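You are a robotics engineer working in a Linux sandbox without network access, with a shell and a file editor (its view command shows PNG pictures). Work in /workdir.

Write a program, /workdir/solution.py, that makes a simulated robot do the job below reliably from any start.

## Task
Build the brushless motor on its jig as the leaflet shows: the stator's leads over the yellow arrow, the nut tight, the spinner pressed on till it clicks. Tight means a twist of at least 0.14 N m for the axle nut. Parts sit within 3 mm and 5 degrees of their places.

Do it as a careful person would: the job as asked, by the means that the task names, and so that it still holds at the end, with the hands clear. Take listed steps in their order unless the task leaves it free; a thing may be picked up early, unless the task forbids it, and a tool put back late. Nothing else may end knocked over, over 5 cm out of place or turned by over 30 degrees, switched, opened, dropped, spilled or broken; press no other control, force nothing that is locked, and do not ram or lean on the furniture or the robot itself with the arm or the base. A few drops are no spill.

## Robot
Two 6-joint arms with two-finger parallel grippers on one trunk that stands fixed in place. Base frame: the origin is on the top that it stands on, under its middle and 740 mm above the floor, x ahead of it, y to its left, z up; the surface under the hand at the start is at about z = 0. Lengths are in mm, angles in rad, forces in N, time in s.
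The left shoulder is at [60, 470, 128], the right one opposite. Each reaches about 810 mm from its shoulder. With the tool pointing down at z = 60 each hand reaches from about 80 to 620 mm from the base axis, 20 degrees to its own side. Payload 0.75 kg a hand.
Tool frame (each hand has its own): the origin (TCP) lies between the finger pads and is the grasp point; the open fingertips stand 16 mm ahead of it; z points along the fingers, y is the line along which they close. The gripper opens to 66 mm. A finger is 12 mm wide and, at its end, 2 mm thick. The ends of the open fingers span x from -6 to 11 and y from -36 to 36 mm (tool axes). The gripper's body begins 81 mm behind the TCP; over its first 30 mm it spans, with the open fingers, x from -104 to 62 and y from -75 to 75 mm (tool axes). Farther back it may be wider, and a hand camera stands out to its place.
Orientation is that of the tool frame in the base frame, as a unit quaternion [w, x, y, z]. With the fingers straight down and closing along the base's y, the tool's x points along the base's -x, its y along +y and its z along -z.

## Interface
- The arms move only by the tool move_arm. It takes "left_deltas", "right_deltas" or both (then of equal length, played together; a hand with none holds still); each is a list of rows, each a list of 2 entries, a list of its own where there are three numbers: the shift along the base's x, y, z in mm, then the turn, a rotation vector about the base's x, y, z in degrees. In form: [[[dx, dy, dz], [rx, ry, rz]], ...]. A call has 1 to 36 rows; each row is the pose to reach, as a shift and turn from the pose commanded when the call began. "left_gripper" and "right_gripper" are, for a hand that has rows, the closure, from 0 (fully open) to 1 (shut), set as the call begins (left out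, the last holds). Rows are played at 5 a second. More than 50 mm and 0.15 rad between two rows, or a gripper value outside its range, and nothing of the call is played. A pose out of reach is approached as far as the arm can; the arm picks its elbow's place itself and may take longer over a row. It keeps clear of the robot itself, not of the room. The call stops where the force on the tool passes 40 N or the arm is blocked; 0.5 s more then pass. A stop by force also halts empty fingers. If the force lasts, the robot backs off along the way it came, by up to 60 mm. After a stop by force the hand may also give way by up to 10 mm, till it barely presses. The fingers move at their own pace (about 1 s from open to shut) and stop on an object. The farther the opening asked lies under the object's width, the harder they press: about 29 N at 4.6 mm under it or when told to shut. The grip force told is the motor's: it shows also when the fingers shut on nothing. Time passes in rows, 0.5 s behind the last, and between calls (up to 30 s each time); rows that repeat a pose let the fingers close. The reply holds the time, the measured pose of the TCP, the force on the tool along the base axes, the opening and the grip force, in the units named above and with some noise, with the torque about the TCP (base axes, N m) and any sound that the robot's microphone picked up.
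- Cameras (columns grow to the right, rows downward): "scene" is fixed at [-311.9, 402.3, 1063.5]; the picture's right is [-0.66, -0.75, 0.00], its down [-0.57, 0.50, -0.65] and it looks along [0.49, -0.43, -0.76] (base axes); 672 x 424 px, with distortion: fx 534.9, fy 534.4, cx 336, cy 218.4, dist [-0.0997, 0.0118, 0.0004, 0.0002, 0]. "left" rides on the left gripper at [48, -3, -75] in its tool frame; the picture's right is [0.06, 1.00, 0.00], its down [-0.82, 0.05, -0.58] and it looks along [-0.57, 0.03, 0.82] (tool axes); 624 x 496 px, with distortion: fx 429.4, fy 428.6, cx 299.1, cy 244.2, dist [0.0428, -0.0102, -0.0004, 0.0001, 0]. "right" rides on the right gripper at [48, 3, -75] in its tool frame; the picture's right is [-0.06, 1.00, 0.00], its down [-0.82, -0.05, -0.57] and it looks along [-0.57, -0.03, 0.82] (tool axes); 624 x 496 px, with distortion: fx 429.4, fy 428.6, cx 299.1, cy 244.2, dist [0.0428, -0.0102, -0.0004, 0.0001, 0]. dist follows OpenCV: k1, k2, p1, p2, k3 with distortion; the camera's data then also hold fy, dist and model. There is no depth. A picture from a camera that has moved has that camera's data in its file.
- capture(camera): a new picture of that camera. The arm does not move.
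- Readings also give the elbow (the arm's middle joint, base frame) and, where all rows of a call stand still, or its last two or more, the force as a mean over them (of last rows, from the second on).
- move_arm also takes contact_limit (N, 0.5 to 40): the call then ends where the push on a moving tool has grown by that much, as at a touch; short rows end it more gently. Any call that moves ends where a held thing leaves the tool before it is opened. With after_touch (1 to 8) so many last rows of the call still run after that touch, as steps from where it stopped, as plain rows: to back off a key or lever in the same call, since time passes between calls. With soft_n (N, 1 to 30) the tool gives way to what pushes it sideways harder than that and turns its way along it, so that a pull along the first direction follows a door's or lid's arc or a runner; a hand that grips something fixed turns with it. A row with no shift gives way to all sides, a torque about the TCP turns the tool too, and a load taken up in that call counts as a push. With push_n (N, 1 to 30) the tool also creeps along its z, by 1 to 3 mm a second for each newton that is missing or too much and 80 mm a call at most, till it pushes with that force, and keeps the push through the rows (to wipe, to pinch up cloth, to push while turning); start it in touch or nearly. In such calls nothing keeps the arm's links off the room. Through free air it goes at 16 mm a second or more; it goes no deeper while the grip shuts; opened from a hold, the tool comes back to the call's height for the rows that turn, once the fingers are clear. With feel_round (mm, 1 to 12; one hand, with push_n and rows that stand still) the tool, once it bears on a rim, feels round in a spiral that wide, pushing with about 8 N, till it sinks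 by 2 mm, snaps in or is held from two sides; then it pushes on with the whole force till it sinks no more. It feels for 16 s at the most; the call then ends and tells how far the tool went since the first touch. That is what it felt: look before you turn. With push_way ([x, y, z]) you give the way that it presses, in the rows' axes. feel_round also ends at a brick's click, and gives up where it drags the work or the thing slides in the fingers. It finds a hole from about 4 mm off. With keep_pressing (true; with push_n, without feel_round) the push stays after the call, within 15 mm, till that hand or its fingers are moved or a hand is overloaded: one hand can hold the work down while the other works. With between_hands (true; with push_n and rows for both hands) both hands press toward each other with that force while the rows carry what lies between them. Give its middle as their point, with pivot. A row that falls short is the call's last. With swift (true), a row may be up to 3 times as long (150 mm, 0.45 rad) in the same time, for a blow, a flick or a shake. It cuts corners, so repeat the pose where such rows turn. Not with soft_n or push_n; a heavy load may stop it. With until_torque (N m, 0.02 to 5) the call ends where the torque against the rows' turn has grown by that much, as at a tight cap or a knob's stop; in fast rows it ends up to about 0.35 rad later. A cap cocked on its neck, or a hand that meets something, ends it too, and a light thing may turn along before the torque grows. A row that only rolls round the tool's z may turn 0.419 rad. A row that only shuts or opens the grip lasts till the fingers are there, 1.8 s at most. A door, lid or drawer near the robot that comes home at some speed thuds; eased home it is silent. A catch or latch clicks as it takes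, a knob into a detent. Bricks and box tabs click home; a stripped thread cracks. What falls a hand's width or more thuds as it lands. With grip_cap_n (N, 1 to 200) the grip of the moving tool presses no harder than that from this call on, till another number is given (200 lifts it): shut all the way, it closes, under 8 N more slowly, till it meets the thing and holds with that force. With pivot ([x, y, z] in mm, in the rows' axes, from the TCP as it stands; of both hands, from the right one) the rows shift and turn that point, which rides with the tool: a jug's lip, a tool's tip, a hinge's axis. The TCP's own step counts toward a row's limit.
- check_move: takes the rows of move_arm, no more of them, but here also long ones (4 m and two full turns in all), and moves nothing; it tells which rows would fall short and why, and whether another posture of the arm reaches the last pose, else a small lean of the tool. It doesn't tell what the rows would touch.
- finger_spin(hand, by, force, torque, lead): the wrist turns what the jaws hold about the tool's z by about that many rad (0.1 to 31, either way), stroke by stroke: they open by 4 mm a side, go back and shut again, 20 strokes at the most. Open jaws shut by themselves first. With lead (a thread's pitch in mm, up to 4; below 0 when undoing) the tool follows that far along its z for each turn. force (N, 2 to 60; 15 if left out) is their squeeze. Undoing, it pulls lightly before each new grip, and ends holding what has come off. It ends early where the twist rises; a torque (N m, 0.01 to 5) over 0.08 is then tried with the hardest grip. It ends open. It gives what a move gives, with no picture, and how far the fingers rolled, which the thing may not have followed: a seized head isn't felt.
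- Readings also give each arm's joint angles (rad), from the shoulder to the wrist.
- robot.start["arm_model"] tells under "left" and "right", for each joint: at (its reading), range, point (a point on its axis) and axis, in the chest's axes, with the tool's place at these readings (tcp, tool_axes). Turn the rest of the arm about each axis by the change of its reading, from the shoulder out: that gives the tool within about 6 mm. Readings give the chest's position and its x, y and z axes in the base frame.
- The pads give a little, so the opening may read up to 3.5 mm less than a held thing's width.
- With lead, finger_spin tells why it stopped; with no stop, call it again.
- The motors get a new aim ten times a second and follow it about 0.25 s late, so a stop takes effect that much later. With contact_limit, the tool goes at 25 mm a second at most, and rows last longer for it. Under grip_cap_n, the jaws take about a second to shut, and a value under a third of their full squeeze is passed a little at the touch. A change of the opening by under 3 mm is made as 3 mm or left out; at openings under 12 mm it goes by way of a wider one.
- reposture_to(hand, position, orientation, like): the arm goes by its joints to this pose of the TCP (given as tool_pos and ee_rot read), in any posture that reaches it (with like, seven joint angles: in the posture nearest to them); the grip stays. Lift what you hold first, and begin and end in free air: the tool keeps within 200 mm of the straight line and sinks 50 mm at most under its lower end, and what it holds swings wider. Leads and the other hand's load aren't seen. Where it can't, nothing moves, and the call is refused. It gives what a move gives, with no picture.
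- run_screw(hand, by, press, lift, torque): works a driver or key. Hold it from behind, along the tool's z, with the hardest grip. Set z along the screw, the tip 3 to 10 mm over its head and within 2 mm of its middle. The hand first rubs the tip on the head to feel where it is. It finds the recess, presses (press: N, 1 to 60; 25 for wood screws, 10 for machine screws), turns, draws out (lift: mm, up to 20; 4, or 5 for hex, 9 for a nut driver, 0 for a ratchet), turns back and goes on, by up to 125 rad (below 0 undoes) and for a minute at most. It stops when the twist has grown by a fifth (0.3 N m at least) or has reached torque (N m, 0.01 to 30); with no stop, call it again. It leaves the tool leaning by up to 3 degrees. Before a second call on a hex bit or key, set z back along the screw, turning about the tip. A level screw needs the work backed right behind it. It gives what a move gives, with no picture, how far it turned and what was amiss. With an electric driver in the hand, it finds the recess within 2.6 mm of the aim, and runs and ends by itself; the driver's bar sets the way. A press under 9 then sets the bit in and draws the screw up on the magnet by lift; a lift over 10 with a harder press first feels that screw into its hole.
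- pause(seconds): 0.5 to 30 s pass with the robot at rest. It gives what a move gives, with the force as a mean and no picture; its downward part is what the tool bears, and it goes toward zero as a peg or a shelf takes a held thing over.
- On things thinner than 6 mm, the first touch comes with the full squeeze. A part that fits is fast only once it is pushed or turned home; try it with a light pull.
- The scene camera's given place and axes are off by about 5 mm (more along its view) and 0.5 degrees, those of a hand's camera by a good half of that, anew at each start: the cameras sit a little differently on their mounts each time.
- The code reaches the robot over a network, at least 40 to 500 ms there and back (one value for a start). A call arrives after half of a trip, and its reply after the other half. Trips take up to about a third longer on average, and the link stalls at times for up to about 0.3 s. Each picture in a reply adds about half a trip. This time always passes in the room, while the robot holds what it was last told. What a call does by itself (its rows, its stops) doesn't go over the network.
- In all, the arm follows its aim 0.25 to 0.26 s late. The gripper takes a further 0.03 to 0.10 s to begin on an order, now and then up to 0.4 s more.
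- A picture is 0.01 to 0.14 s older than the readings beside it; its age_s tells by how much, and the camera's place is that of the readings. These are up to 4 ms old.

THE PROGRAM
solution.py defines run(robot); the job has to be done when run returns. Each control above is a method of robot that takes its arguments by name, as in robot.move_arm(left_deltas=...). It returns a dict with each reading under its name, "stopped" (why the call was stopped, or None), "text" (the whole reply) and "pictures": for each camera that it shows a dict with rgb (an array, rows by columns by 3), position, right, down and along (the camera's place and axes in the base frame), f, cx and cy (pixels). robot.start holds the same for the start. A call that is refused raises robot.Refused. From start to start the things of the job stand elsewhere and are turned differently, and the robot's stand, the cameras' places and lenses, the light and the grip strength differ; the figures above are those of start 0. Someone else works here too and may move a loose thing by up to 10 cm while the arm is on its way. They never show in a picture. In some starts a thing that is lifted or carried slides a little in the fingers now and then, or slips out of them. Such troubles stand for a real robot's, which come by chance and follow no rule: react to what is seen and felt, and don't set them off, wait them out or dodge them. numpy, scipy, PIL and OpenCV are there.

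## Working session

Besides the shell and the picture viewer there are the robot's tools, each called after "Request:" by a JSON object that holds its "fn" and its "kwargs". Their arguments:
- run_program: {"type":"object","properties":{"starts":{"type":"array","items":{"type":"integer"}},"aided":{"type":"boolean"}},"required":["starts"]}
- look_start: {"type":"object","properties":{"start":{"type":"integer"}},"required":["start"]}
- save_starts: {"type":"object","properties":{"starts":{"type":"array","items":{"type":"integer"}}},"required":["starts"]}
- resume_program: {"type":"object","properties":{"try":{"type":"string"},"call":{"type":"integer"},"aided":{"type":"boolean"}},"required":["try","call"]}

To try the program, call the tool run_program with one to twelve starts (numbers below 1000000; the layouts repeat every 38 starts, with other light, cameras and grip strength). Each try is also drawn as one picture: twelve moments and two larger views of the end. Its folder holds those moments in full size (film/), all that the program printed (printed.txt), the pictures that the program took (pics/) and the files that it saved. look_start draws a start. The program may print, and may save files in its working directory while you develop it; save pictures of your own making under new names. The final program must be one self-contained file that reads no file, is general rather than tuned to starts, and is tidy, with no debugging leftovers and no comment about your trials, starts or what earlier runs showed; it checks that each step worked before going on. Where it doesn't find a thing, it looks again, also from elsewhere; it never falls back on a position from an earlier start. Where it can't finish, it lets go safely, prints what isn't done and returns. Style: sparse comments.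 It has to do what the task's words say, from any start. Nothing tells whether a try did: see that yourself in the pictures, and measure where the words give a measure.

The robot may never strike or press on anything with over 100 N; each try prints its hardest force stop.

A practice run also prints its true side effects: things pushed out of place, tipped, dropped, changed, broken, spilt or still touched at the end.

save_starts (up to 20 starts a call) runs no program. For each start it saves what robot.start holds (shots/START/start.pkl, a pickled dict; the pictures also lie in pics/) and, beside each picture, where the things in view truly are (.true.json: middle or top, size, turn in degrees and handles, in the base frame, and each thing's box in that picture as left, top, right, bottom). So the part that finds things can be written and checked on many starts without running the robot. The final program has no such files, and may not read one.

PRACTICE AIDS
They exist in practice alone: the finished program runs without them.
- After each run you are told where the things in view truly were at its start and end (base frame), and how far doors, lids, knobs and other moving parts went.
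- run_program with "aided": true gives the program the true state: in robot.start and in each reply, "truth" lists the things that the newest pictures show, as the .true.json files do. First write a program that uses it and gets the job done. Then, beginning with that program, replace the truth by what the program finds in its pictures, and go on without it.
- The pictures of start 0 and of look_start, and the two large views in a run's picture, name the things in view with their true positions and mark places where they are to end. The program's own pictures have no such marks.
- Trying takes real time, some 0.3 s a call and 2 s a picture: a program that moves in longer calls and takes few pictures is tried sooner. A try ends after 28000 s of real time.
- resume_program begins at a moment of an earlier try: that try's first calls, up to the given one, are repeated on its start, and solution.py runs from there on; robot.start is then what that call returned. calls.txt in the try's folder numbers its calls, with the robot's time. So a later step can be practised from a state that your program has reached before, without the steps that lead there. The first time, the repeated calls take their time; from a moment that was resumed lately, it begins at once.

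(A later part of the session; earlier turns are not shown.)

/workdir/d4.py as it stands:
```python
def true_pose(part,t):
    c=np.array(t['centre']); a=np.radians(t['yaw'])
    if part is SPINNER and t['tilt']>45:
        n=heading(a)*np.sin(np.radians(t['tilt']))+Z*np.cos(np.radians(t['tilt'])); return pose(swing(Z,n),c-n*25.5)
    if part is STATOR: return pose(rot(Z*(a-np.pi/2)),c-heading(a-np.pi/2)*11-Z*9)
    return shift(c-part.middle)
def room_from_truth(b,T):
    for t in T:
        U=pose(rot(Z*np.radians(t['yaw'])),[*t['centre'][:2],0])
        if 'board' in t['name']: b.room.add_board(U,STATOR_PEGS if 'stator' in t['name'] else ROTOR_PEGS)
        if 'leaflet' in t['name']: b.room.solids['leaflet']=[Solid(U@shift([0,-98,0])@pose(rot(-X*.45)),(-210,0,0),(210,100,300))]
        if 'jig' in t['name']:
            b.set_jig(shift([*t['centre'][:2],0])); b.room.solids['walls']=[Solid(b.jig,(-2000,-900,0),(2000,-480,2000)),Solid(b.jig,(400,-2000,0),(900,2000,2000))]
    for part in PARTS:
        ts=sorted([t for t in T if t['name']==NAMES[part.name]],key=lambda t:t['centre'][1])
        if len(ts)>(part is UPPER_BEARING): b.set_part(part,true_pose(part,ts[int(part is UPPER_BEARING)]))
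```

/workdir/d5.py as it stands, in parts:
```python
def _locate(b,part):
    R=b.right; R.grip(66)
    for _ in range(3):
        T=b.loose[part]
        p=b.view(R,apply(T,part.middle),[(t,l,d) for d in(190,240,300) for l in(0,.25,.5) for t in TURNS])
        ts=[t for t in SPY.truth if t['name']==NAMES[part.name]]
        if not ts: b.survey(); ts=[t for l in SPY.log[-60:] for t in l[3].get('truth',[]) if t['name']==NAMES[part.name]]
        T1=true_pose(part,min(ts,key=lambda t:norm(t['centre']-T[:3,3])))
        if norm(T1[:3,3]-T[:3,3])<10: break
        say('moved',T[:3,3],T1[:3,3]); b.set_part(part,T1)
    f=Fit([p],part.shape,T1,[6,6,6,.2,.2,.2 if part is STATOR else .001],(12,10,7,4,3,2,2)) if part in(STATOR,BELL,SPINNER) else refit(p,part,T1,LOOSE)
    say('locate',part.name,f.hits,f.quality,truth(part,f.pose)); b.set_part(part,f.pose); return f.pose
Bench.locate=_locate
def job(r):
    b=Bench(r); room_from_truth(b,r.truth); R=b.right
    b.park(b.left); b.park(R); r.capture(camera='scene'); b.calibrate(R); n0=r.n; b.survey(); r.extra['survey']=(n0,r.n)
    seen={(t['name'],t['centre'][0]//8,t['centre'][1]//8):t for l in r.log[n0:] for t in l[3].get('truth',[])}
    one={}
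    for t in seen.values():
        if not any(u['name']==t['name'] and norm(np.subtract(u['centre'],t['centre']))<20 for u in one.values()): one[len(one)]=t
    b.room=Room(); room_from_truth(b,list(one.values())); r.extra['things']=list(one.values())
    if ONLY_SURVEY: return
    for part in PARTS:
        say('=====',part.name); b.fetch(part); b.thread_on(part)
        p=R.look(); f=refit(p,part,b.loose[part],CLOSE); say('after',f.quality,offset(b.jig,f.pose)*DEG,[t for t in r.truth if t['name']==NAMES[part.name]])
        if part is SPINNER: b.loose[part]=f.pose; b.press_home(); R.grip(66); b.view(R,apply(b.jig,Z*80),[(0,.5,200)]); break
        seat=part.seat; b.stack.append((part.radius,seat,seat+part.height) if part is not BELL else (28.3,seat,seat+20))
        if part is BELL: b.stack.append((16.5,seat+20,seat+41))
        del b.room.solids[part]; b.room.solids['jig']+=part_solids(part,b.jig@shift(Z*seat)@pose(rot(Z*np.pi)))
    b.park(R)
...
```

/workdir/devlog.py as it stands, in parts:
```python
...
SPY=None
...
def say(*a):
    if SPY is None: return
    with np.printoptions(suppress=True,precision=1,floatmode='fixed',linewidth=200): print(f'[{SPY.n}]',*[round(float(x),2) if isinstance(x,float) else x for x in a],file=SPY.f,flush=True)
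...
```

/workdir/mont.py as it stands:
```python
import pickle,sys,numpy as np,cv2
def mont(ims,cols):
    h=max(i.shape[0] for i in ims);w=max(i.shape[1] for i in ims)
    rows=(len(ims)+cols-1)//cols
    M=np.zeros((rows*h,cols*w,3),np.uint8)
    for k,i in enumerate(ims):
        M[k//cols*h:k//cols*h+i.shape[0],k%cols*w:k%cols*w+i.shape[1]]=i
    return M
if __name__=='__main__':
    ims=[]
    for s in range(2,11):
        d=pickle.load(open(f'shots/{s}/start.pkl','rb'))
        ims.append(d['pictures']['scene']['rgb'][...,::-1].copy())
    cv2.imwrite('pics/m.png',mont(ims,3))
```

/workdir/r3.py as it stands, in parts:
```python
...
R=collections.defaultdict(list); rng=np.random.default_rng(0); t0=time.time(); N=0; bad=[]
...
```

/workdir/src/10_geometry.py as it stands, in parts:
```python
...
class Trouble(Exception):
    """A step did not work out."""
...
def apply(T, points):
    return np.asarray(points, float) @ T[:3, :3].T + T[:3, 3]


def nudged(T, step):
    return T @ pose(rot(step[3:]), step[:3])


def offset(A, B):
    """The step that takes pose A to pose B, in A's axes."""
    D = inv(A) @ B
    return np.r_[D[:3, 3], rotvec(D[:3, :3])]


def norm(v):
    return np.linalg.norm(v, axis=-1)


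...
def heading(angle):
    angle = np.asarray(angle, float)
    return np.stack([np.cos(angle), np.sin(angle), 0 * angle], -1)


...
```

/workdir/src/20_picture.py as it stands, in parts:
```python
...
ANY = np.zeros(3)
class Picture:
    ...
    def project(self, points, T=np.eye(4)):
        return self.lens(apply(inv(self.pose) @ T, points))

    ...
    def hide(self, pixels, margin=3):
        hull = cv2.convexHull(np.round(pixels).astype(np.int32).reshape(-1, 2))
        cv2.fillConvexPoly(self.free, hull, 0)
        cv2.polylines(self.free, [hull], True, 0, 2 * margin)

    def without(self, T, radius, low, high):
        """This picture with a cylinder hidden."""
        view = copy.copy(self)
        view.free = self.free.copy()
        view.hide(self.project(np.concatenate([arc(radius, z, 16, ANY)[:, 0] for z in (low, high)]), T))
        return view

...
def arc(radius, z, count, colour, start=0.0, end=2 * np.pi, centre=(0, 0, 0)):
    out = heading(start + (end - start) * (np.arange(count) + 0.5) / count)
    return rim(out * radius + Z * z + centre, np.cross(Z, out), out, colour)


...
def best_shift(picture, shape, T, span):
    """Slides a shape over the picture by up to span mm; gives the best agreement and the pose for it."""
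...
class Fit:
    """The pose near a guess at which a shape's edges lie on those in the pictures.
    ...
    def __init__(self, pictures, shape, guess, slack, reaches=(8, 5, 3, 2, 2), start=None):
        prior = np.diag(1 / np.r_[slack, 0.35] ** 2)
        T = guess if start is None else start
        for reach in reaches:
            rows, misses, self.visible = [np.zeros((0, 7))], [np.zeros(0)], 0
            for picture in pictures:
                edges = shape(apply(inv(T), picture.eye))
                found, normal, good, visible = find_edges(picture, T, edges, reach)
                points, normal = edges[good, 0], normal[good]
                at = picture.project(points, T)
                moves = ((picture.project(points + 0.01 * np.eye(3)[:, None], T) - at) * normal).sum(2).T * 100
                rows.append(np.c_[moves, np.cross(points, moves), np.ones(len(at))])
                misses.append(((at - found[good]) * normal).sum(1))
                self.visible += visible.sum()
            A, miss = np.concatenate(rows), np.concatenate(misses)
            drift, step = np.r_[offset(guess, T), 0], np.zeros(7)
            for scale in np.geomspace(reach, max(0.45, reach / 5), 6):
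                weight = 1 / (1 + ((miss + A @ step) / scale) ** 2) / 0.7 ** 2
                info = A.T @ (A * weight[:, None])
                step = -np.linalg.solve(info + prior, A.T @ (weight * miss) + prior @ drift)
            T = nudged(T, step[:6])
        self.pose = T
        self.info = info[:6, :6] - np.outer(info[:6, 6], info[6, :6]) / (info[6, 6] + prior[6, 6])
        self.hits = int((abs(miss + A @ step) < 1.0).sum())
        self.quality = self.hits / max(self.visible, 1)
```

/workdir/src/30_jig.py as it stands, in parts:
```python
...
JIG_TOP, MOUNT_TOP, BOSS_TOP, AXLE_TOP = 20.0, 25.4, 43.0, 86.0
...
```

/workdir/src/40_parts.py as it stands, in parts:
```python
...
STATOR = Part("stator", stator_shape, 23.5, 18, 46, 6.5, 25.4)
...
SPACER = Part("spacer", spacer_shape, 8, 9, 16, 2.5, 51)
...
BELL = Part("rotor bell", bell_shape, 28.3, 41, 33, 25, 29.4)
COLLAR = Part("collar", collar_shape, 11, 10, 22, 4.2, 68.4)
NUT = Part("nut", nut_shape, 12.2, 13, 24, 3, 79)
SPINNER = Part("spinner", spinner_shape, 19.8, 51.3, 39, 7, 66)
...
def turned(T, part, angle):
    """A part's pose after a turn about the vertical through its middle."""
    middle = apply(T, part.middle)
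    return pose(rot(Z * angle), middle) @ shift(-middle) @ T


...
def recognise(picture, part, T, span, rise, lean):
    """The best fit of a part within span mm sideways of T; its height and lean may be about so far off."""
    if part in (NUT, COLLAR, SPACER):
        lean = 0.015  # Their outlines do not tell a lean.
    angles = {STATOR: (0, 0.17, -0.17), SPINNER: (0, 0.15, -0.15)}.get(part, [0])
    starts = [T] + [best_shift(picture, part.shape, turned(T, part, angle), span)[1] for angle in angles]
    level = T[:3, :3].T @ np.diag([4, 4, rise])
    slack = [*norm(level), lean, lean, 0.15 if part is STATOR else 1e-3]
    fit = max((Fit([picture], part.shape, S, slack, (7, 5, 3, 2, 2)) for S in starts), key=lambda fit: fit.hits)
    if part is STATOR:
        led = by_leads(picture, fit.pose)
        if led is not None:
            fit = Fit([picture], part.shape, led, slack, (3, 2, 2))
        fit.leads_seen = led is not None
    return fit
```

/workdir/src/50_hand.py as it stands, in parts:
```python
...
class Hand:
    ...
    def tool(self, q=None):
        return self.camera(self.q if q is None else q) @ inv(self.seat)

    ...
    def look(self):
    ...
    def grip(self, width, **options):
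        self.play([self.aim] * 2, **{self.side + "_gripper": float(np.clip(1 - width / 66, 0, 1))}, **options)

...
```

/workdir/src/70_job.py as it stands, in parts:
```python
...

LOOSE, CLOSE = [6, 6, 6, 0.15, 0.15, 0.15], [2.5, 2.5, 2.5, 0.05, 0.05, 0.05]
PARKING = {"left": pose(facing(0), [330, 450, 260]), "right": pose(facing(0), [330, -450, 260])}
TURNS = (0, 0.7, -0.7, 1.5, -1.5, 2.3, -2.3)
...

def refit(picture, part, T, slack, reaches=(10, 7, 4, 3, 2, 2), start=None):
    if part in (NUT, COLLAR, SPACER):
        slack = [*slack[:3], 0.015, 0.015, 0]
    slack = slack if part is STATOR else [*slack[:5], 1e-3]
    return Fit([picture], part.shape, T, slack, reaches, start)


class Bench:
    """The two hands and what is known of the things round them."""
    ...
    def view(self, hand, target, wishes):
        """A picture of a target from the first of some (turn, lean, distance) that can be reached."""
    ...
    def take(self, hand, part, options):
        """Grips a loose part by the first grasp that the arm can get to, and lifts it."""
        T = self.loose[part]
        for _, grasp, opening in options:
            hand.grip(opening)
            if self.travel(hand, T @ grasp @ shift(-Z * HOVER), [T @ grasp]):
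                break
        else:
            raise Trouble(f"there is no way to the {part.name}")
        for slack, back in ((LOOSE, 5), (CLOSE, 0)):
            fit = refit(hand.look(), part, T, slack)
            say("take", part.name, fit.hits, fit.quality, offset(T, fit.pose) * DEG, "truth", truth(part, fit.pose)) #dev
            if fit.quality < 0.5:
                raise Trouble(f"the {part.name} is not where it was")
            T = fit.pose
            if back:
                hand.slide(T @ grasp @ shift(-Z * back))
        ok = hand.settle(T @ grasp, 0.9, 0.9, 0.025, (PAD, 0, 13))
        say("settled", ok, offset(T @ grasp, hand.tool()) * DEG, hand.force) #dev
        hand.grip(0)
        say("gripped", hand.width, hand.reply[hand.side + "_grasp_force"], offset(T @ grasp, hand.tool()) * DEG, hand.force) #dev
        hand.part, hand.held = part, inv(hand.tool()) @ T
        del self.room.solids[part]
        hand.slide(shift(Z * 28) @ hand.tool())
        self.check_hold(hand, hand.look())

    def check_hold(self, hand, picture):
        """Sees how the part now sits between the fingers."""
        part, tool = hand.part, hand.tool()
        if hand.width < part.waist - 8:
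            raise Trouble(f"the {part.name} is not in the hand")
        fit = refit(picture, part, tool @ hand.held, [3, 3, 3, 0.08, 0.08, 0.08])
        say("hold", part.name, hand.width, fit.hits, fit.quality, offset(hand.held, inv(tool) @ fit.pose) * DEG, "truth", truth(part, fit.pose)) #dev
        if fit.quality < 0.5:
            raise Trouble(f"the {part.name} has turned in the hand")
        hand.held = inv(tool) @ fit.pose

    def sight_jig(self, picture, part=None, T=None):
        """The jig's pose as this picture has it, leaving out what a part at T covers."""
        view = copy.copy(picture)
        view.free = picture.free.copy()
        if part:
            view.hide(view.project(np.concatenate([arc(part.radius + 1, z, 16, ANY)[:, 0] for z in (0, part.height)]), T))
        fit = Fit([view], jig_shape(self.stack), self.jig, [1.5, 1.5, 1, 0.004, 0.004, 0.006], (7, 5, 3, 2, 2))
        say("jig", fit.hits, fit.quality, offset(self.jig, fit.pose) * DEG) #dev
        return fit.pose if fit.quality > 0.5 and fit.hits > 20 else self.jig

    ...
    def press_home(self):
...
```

```bash
cd /workdir && python3 fv.py 4 2 011_start36:240:190,150,430,350 244:190,100,430,300 246:190,170,430,370 252:190,170,430,370 255:190,170,430,370 260:190,170,430,370 264:190,170,430,370 273:190,100,430,300; grep -n -A32 "===== nut" runs/011_start36/dev.txt | cut -c1-220
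```

```text
173:[236] ===== nut
174-[239] travel right [ 165.5 -280.4  100.6] 6 True [1.2 1.0 4.3] None
175-[240] grasps [(np.float64(0.6), 0, 40), (np.float64(0.6), 0, 40), (np.float64(0.6), 0, 40), (np.float64(0.6), 0, 40), (np.float64(0.6), 0, 40), (np.float64(0.6), 0, 40)]
176-[243] travel right [ 180.5 -244.1   52.9] 3 True [ 0.6 -0.6 -0.5] None
177-[244] take nut 36 0.86 [ 0.0 -0.7  1.1  0.1 -0.0 -0.0] truth [ 0.4  1.3 -1.4] T0/0
178-[246] take nut 27 0.64 [ 0.3  0.5 -0.2  0.1  0.2  0.0] truth [ 0.8  1.8 -1.7] T0/0
179-[249] settled True [ 0.2  0.1  0.7  0.2 -0.8  0.4] [-0.2 -1.0  2.6]
180-[250] gripped 22.9 25.4 [ 0.3 -0.4  1.0  0.3 -0.7  0.3] [ 0.4 -0.9  5.1]
181-[252] hold nut 22.9 24 0.96 [ 0.8 -0.5  0.1 -0.1  0.1  0.0] truth [ 0.8  0.8 -1.3] T0/0
182-[254] travel right [ 279.4 -199.9  117.8] 8 True [ 3.1 -0.6 -2.8] None
183-[255] hold nut 22.9 21 0.84 [-0.0  0.2 -0.3  0.0  0.0  0.0] truth [ 1.  -0.1 -1.7] T0/1
184-[255] jig 50 0.93 [ 0.1 -0.1 -0.6 -0.0  0.1  0.1]
185-[255] miss [ 2.6  0.6  7.5 -0.2 -0.5 -0.2]
186-[260] hold nut 22.9 17 0.68 [-0.0 -0.1  0.1  0.1  0.1  0.0] truth [ 1.2  0.  -1.5] T0/0
187-[260] jig 52 0.95 [ 0.3 -0.4 -0.4 -0.0  0.1  0.1]
188-[260] miss [-0.4  0.4  0.4  0.4  0.2 -0.1]
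189-[261] down 83.0 True [ 0.1  0.2 83.8] [ 2.2  0.4 11.0] 22.9 None
190-[262] down 77 True [ 0.5  0.7 82.4] [-2.6 -2.1 19.5] 22.9 None
191-[263] down 74 True [ 0.8  0.9 77.4] [-0.7 -1.7 18.0] 23.1 None
192-[264] seated 0.61 [  3.5   2.4  72.1   0.9  -0.4 -14.8] [ 1.8  2.3 -4.8  0.1 -0.0 -0.0] [  3.4   2.3 -12.4] T1/0 [{'name': 'axle nut', 'centre': [280.0, -200.0, 91.0], 'size': [25.0, 24.0, 13.0], 'yaw': 9.0, 'tilt': 
193-[265] spin {'stopped': None, 'time': 358.0, 'right_tool_pos': [275.8, -191.5, 96.0], 'right_ee_rot': [-0.014, 0.694, 0.719, 0.011], 'right_wrist_force': [0.4, 0.3, 0.6], 'right_mean force': [0.48, 0.63, 0.37], 'right
194-[266] [{'name': 'axle nut', 'centre': [280.0, -200.0, 90.0], 'size': [25.0, 24.0, 13.0], 'yaw': -158.0, 'tilt': 0, 'foot_top_z': [83.0, 96.0]}]
195-[267] spin {'stopped': None, 'time': 430.8, 'right_tool_pos': [279.5, -198.5, 94.8], 'right_ee_rot': [-0.01, 0.539, 0.842, 0.014], 'right_wrist_force': [1.4, 2.2, 1.8], 'right_mean force': [1.85, 1.94, 1.31], 'right_
196-[268] [{'name': 'axle nut', 'centre': [280.0, -200.0, 87.0], 'size': [25.0, 24.0, 13.0], 'yaw': -134.0, 'tilt': 0, 'foot_top_z': [81.0, 94.0]}]
197-[269] spin {'stopped': 'the twist at the wrist rose to the torque asked for', 'time': 495.1, 'right_tool_pos': [276.8, -195.7, 92.3], 'right_ee_rot': [0.005, -0.384, 0.923, 0.014], 'right_wrist_force': [-0.6, -0.7, 0
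198-[270] [{'name': 'axle nut', 'centre': [280.0, -200.0, 86.0], 'size': [25.0, 24.0, 13.0], 'yaw': 156.0, 'tilt': 0, 'foot_top_z': [79.0, 92.0]}]
199-[273] after 0.79 [  1.0   0.3  76.9   0.8  -0.7 -14.9] [{'name': 'axle nut', 'centre': [280.0, -200.0, 86.0], 'size': [25.0, 24.0, 13.0], 'yaw': 156.0, 'tilt': 0, 'foot_top_z': [79.0, 92.0]}]
200-[273] ===== spinner
201-[276] travel right [ 175.1 -500.9  112.6] 16 True [-1.2  1.6  8.1] None
202-[277] grasps []
203-[277] Traceback (most recent call last):
204-  File "solution.py", line 1114, in run
205-    try: job(r)
```

View /workdir/pics/m.png

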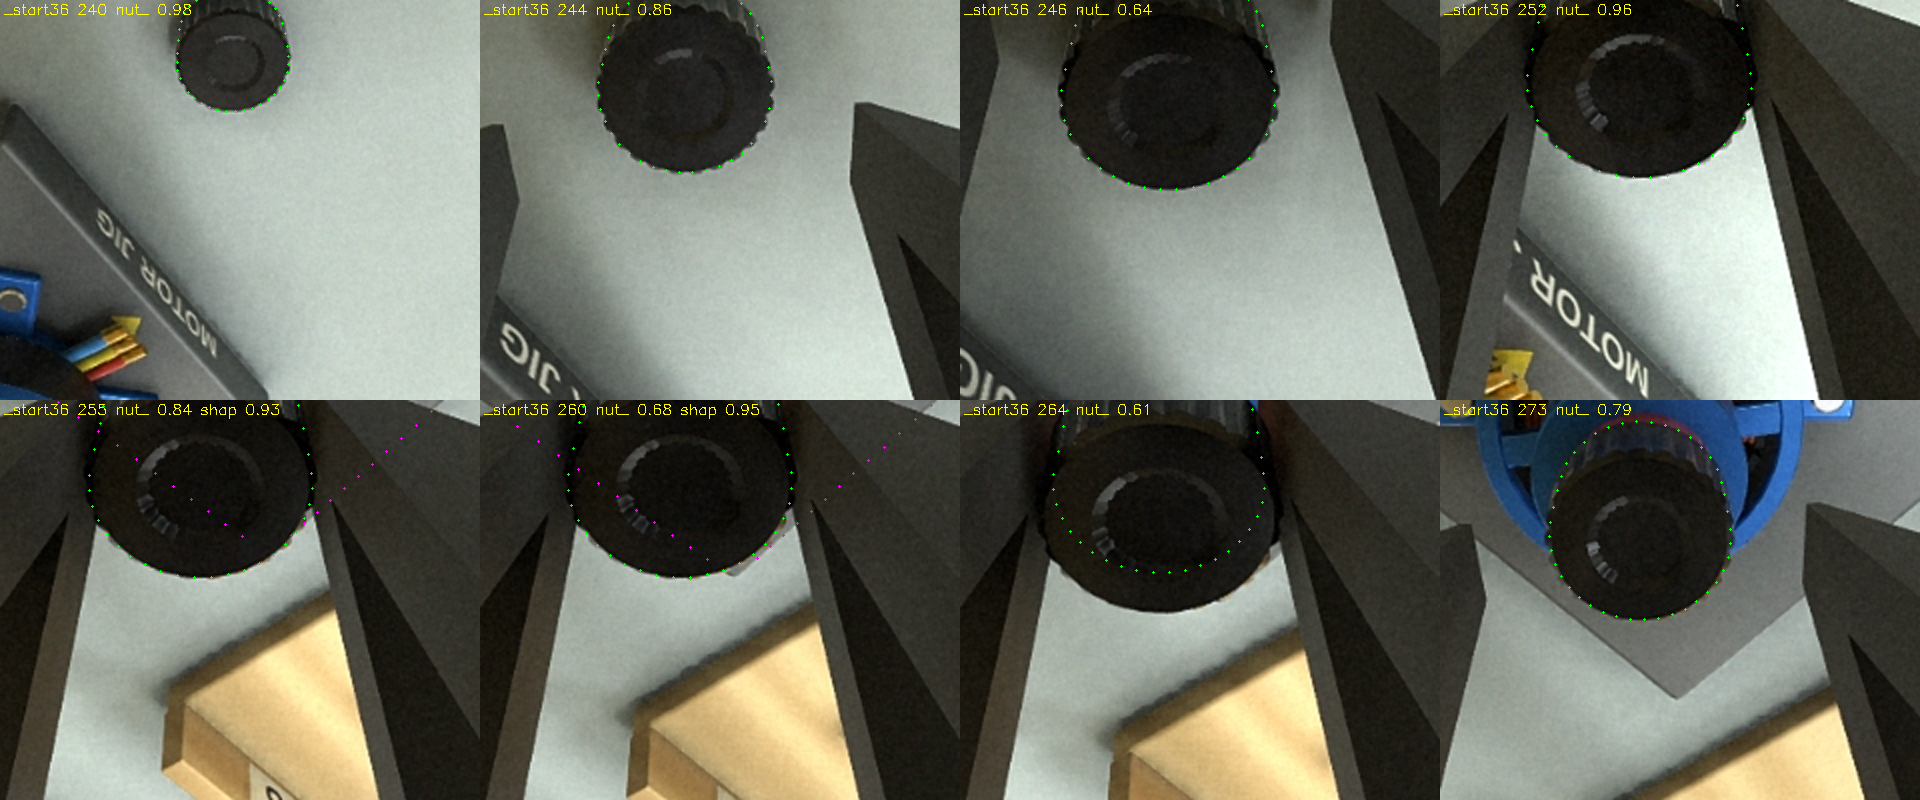

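```bash
cd /workdir && python3 - <<'EOF'
def sub(f,a,b,cnt=1):
    s=open(f).read(); assert a in s,(f,a); open(f,'w').write(s.replace(a,b,cnt))
f='src/20_picture.py'
sub(f,"self.hits = int((abs(miss + A @ step) < 1.0).sum())","self.hits = int((abs(miss + A @ step) < max(1.0, 140 / norm(pictures[0].eye - T[:3, 3]))).sum())")
f='src/40_parts.py'
sub(f,'''    fit = max((Fit([picture], part.shape, S, slack, (7, 5, 3, 2, 2)) for S in starts), key=lambda fit: fit.hits)
''','''
    def best(poses):
        return max((Fit([picture], part.shape, S, slack, (7, 5, 3, 2, 2)) for S in poses), key=lambda fit: fit.hits)

    fit = best(starts)
    if fit.quality < 0.8 and lean > 0.02:
        leant = [nudged(T, [0, 0, 0, *heading(angle) * 1.2 * lean]) for angle in np.arange(6) * np.pi / 3]
        fit = best([fit.pose] + [best_shift(picture, part.shape, turned(S, part, angle), span)[1]
                                 for S in leant for angle in angles])
''')
f='src/70_job.py'
sub(f,'''LOOSE, CLOSE = [6, 6, 6, 0.15, 0.15, 0.15], [2.5, 2.5, 2.5, 0.05, 0.05, 0.05]
''','')
sub(f,'''def refit(picture, part, T, slack, reaches=(10, 7, 4, 3, 2, 2), start=None):
    if part in (NUT, COLLAR, SPACER):
        slack = [*slack[:3], 0.015, 0.015, 0]
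    slack = slack if part is STATOR else [*slack[:5], 1e-3]
    return Fit([picture], part.shape, T, slack, reaches, start)


''','')
sub(f,'''        for slack, back in ((LOOSE, 5), (CLOSE, 0)):
            fit = refit(hand.look(), part, T, slack)
''','''        for span, back in ((12, 5), (4, 0)):
            fit = recognise(hand.look(), part, T, span, 2, 0.08)
''')
sub(f,'''        hand.grip(0)
        say("gripped"''','''        if norm(offset(T @ grasp, hand.tool())[:3]) > 3 or norm(hand.force) > 17:
            raise Trouble(f"the fingers met something beside the {part.name}")
        hand.grip(0)
        say("gripped"''')
sub(f,'''        fit = refit(picture, part, tool @ hand.held, [3, 3, 3, 0.08, 0.08, 0.08])
''','''        T = tool @ hand.held
        top = apply(T, Z * part.height)
        if top[2] < AXLE_TOP and norm(top[:2] - self.jig[:2, 3]) < 10:
            picture = picture.without(self.jig, 5.3, top[2], AXLE_TOP)
        fit = recognise(picture, part, T, 6, 2.5, 0.08)
''')
sub(f,'''        view = copy.copy(picture)
        view.free = picture.free.copy()
        if part:
            view.hide(view.project(np.concatenate([arc(part.radius + 1, z, 16, ANY)[:, 0] for z in (0, part.height)]), T))
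''','''        view = picture.without(T, part.radius + 1, 0, part.height) if part else picture
''')
s=open('d5.py').read()
s=s.replace("f=Fit([p],part.shape,T1,[6,6,6,.2,.2,.2 if part is STATOR else .001],(12,10,7,4,3,2,2)) if part in(STATOR,BELL,SPINNER) else refit(p,part,T1,LOOSE)","f=recognise(p,part,T1,8,3,.25)")
s=s.replace("p=R.look(); f=refit(p,part,b.loose[part],CLOSE);","p=R.look(); f=recognise(p.without(b.jig,5.3,min(85,part.seat+part.height),86) if part not in(NUT,SPINNER) else p,part,b.loose[part],4,3,.05);")
s=s.replace("        say('=====',part.name);","        dump(b,part.name); say('=====',part.name);")
s=s.replace("b.loose[part]=f.pose; b.press_home()","b.loose[part]=f.pose; dump(b,'press'); b.press_home()")
s=s.replace("def job(r):","""def dump(b,tag):
    def hs(h): return {k:v for k,v in h.__dict__.items() if k not in('robot','chain','part','reply')}
    _pk.dump(dict(n=SPY.n,start={k:v for k,v in SPY.start.items()},right=hs(b.right),left=hs(b.left),jig=b.jig,stack=b.stack,loose={p.name:T for p,T in b.loose.items()},boards=b.room.boards,
        solids={(k if isinstance(k,str) else '@'+k.name):[s.__dict__ for s in v] for k,v in b.room.solids.items()}),open(f'state_{tag}.pkl','wb')); say('dump',tag)
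def job(r):""")
open('d5.py','w').write(s)
EOF
python3 r3.py 011_start36 011_start13 012_start9 012_start11 012_start35 012_start1 | grep -v "^0"; ./build.sh devlog.py d4.py d5.py
```

```text
bearing_shape 120 [0.03 0.04 0.11 0.   1.  ] [0.46 0.68 1.24 0.   1.  ] 0.7547169811320755
bell_shape 48 [0.01 0.01 0.02 0.   0.86] [0.6  0.44 1.86 0.   0.94] 0.7627118644067796
collar_shape 48 [0.06 0.11 0.19 0.   0.99] [0.46 0.9  0.35 0.   1.  ] 0.9333333333333333
nut_shape 27 [0.08 0.22 0.2  0.   0.8 ] [8.79 6.54 0.55 0.   0.96] 0.39473684210526316
spacer_shape 57 [0.14 0.24 0.22 0.   0.93] [0.95 1.88 0.41 0.   1.  ] 0.8333333333333334
stator_shape 105 [0.   0.   0.01 0.   0.98] [ 9.63  2.67  2.08 29.96  1.  ] 0.7096774193548387
('011_start36', 260, 'nut_shape', array([ 2.94,  4.37, -6.54, -0.09,  0.08, -0.  ]), np.float64(0.5925925925925926), np.float64(0.64))
('011_start36', 264, 'nut_shape', array([ 3.89,  7.61, -0.19, -0.16, -0.11, -0.  ]), np.float64(0.4444444444444444), np.float64(0.5172413793103449))
('011_start36', 264, 'nut_shape', array([ 3.98,  7.84, -0.54, -0.12, -0.13,  0.  ]), np.float64(0.39473684210526316), np.float64(0.5172413793103449))
('012_start1', 146, 'stator_shape', array([ 8.75,  4.04, -2.66, -0.9 ,  1.87, -3.57]), np.float64(0.975609756097561), np.float64(0.22105263157894736))
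('012_start1', 146, 'stator_shape', array([ 8.75,  4.04, -2.67, -0.89,  1.87, -3.57]), np.float64(0.975609756097561), np.float64(0.22105263157894736))
('012_start1', 146, 'stator_shape', array([ 8.74,  4.04, -2.66, -0.9 ,  1.89, -3.57]), np.float64(0.975609756097561), np.float64(0.22105263157894736))
```

Request:
{"fn": "run_program", "kwargs": {"starts": [11,13,25,31], "aided": true}}

```text
start 11: the program ran to its end; ended at 226 s after 224 calls; force stops 0; side effects: dm spacer is still touched; picture: runs/013_start11/film.png
truly, at the start (base frame, mm): wound stator middle [216.0, -142.0, 9.0], turned -73.0 degrees; ball bearing middle [261.0, 91.0, 23.0], turned -72.0 degrees; ball bearing middle [293.0, -9.0, 23.0], turned -72.0 degrees; brass spacer middle [383.0, 19.0, 24.0], turned -72.0 degrees; rotor bell middle [200.0, -379.0, 21.0], turned 63.0 degrees; axle collar middle [322.0, -337.0, 22.0], turned -95.0 degrees; axle nut middle [400.0, -254.0, 7.0], turned -173.0 degrees; spinner cap middle [294.0, -505.0, 19.0], turned 61.0 degrees; stator parts board middle [330.0, 55.0, 17.0], turned -72.0 degrees; motor jig middle [330.0, -150.0, 43.0], turned -90.0 degrees; rotor parts board middle [373.0, -386.0, 17.0], turned -95.0 degrees; motor leaflet middle [610.0, -203.0, 133.0], turned -91.0 degrees
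truly, at the end (base frame, mm): wound stator middle [319.0, -150.0, 34.0], turned -90.0 degrees; ball bearing middle [261.0, 90.0, 23.0], turned -72.0 degrees; ball bearing middle [330.0, -150.0, 47.0], turned -87.0 degrees; brass spacer middle [330.0, -150.0, 56.0], turned -86.0 degrees; axle collar middle [322.0, -337.0, 22.0], turned -95.0 degrees; axle nut middle [400.0, -254.0, 7.0], turned -173.0 degrees; spinner cap middle [294.0, -505.0, 19.0], turned 61.0 degrees; motor jig middle [330.0, -150.0, 43.0], turned -90.0 degrees; stator parts board middle [330.0, 55.0, 17.0], turned -72.0 degrees; rotor parts board middle [373.0, -386.0, 17.0], turned -95.0 degrees; motor leaflet middle [610.0, -203.0, 133.0], turned -91.0 degrees

start 13: the program ran to its end; ended at 248 s after 229 calls; force stops 0; side effects: dm bearing1 is still touched; dm spacer is still touched; picture: runs/013_start13/film.png
truly, at the start (base frame, mm): wound stator middle [146.0, 32.0, 9.0], turned 46.0 degrees; ball bearing middle [222.0, 93.0, 23.0], turned -95.0 degrees; ball bearing middle [214.0, -12.0, 23.0], turned -95.0 degrees; brass spacer middle [308.0, -20.0, 24.0], turned -95.0 degrees; rotor bell middle [198.0, -250.0, 21.0], turned -166.0 degrees; axle collar middle [290.0, -280.0, 22.0], turned -91.0 degrees; axle nut middle [467.0, -89.0, 7.0], turned -27.0 degrees; spinner cap middle [417.0, -481.0, 19.0], turned 127.0 degrees; stator parts board middle [273.0, 33.0, 17.0], turned -95.0 degrees; rotor parts board middle [345.0, -325.0, 17.0], turned -91.0 degrees; motor jig middle [330.0, -150.0, 43.0], turned -90.0 degrees; motor leaflet middle [617.0, -237.0, 133.0], turned -90.0 degrees
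truly, at the end (base frame, mm): wound stator middle [319.0, -150.0, 34.0], turned -93.0 degrees; ball bearing middle [223.0, 92.0, 23.0], turned -95.0 degrees; ball bearing middle [330.0, -150.0, 47.0], turned -100.0 degrees; brass spacer middle [330.0, -150.0, 56.0], turned -110.0 degrees; rotor bell middle [198.0, -250.0, 21.0], turned -166.0 degrees; axle collar middle [290.0, -280.0, 22.0], turned -91.0 degrees; axle nut middle [467.0, -89.0, 7.0], turned -27.0 degrees; spinner cap middle [417.0, -481.0, 19.0], turned 127.0 degrees; motor jig middle [330.0, -150.0, 43.0], turned -90.0 degrees; rotor parts board middle [345.0, -325.0, 17.0], turned -91.0 degrees; stator parts board middle [273.0, 33.0, 17.0], turned -95.0 degrees; motor leaflet middle [617.0, -237.0, 133.0], turned -90.0 degrees

start 25: the program ran to its end; ended at 209 s after 222 calls; force stops 0; side effects: dm bearing1 is still touched; dm spacer is still touched; picture: runs/013_start25/film.png
truly, at the start (base frame, mm): wound stator middle [149.0, 65.0, 15.0], turned -44.0 degrees; ball bearing middle [269.0, 138.0, 23.0], turned -122.0 degrees; ball bearing middle [213.0, 50.0, 23.0], turned -122.0 degrees; brass spacer middle [293.0, -1.0, 24.0], turned -122.0 degrees; rotor bell middle [443.0, -175.0, 21.0], turned -67.0 degrees; axle collar middle [324.0, -335.0, 22.0], turned -82.0 degrees; axle nut middle [444.0, -433.0, 19.0], turned -102.0 degrees; spinner cap middle [219.0, -211.0, 19.0], turned 160.0 degrees; stator parts board middle [286.0, 62.0, 17.0], turned -122.0 degrees; motor jig middle [330.0, -150.0, 43.0], turned -90.0 degrees; rotor parts board middle [385.0, -372.0, 17.0], turned -82.0 degrees; motor leaflet middle [610.0, -172.0, 133.0],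 turned -89.0 degrees
truly, at the end (base frame, mm): wound stator middle [319.0, -150.0, 34.0], turned -90.0 degrees; ball bearing middle [269.0, 138.0, 23.0], turned -122.0 degrees; ball bearing middle [330.0, -150.0, 47.0], turned -135.0 degrees; brass spacer middle [330.0, -150.0, 56.0], turned -128.0 degrees; rotor bell middle [443.0, -175.0, 21.0], turned -67.0 degrees; axle collar middle [324.0, -335.0, 22.0], turned -82.0 degrees; axle nut middle [444.0, -433.0, 19.0], turned -102.0 degrees; spinner cap middle [219.0, -211.0, 19.0], turned 160.0 degrees; motor jig middle [330.0, -150.0, 43.0], turned -90.0 degrees; stator parts board middle [286.0, 62.0, 17.0], turned -122.0 degrees; rotor parts board middle [385.0, -372.0, 17.0], turned -82.0 degrees; motor leaflet middle [610.0, -172.0, 133.0], turned -89.0 degrees

start 31: the program ran to its end; ended at 246 s after 233 calls; force stops 0; side effects: dm spacer is still touched; picture: runs/013_start31/film.png
truly, at the start (base frame, mm): wound stator middle [205.0, -1.0, 9.0], turned 122.0 degrees; ball bearing middle [254.0, 111.0, 23.0], turned -73.0 degrees; ball bearing middle [286.0, 11.0, 23.0], turned -73.0 degrees; brass spacer middle [376.0, 40.0, 24.0], turned -73.0 degrees; rotor bell middle [204.0, -342.0, 21.0], turned 84.0 degrees; axle collar middle [295.0, -295.0, 22.0], turned -90.0 degrees; axle nut middle [376.0, -284.0, 19.0], turned 158.0 degrees; spinner cap middle [244.0, -475.0, 19.0], turned 73.0 degrees; rotor parts board middle [350.0, -340.0, 17.0], turned -90.0 degrees; motor jig middle [330.0, -150.0, 43.0], turned -90.0 degrees; motor leaflet middle [582.0, -60.0, 133.0], turned -94.0 degrees
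truly, at the end (base frame, mm): wound stator middle [319.0, -150.0, 34.0], turned -90.0 degrees; ball bearing middle [254.0, 111.0, 23.0], turned -73.0 degrees; ball bearing middle [330.0, -150.0, 47.0], turned -88.0 degrees; brass spacer middle [330.0, -150.0, 56.0], turned -84.0 degrees; rotor bell middle [204.0, -342.0, 21.0], turned 84.0 degrees; axle collar middle [295.0, -295.0, 22.0], turned -90.0 degrees; spinner cap middle [244.0, -475.0, 19.0], turned 73.0 degrees; motor jig middle [330.0, -150.0, 43.0], turned -90.0 degrees; rotor parts board middle [350.0, -340.0, 17.0], turned -90.0 degrees; stator parts board middle [323.0, 75.0, 17.0], turned -73.0 degrees; motor leaflet middle [582.0, -60.0, 133.0], turned -94.0 degrees
```

```bash
cd /workdir; for s in 11 31; do tail -22 runs/013_start$s/dev.txt | cut -c1-200; done; python3 fv.py 4 2 013_start11:300:190,130,430,370 013_start13:300:190,130,430,370 013_start25:300:190,130,430,370 013_start31:300:190,130,430,370
```

```text
[218] down 23.99 True [-0.0 -0.4 23.6  0.0 -0.0 -0.1] [1.6 0.9 2.8] 13.9 None
[219] down 16.99 True [ 0.2 -0.3 16.6 -0.4  0.1 -0.1] [0.3 1.4 3.9] 13.9 None
[220] down 9.99 True [ 0.3 -0.3  8.8 -0.2  0.1 -0.1] [2.4 1.6 3.2] 13.9 None
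[221] down 6.49 True [ 0.1 -0.2  5.6 -0.0 -0.1 -0.1] [0.2 1.0 4.0] 13.9 None
[222] down 2.99 True [ 0.2 -0.3  2.7 -0.0 -0.1 -0.1] [0.3 1.0 3.6] 13.9 None
[223] down -0.51 True [ 0.3 -0.3  1.2  0.2 -0.2 -0.1] [ 0.6 -0.8  9.3] 13.9 None
[224] hold spacer 13.9 8 0.47 [-2.6 -2.5  1.7 -0.2  0.1 -0.0] truth [-3.  -2.   1.9] T0/2
[224] Traceback (most recent call last):
  File "solution.py", line 1437, in run
    try: job(r)
         ~~~^^^
  File "solution.py", line 1427, in job
    dump(b,part.name); say('=====',part.name); b.fetch(part); b.thread_on(part)
                                                              ~~~~~~~~~~~^^^^^^
  File "solution.py", line 1313, in thread_on
    self.check_hold(hand, hand.look())
    ~~~~~~~~~~~~~~~^^^^^^^^^^^^^^^^^^^
  File "solution.py", line 1201, in check_hold
    raise Trouble(f"the {part.name} has turned in the hand")
<run_path>.Trouble: the spacer has turned in the hand

[224] time 333.46 19.41
[227] down 25.38 True [ 1.0 -0.1 25.7 -0.1 -0.1  0.0] [-0.5 -0.1  3.1] 13.9 None
[228] down 18.38 True [ 0.2 -0.3 18.6  0.0 -0.1 -0.2] [0.7 0.7 4.6] 13.9 None
[229] down 11.38 True [ 0.3 -0.0 11.8  0.1 -0.3 -0.0] [0.9 0.9 4.1] 13.9 None
[230] down 4.38 True [ 0.2 -0.2  3.9 -0.2 -0.2  0.2] [-0.3  0.8  2.8] 13.9 None
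[231] down 0.88 True [ 0.5  0.2  0.7 -0.3 -0.1  0.3] [-1.3  0.2  6.7] 13.9 None
[232] down -1.0 True [ 0.4  0.5  0.7 -0.1 -0.0  0.2] [3.3 5.6 1.2] 13.9 None
[233] hold spacer 13.9 9 0.45 [-4.3 -3.2  3.5 -0.3  0.1  0.0] truth [-4.5 -1.9  3. ] T0/3
[233] Traceback (most recent call last):
  File "solution.py", line 1437, in run
    try: job(r)
         ~~~^^^
  File "solution.py", line 1427, in job
    dump(b,part.name); say('=====',part.name); b.fetch(part); b.thread_on(part)
                                                              ~~~~~~~~~~~^^^^^^
  File "solution.py", line 1313, in thread_on
    self.check_hold(hand, hand.look())
    ~~~~~~~~~~~~~~~^^^^^^^^^^^^^^^^^^^
  File "solution.py", line 1201, in check_hold
    raise Trouble(f"the {part.name} has turned in the hand")
<run_path>.Trouble: the spacer has turned in the hand

[233] time 352.76 18.88
```

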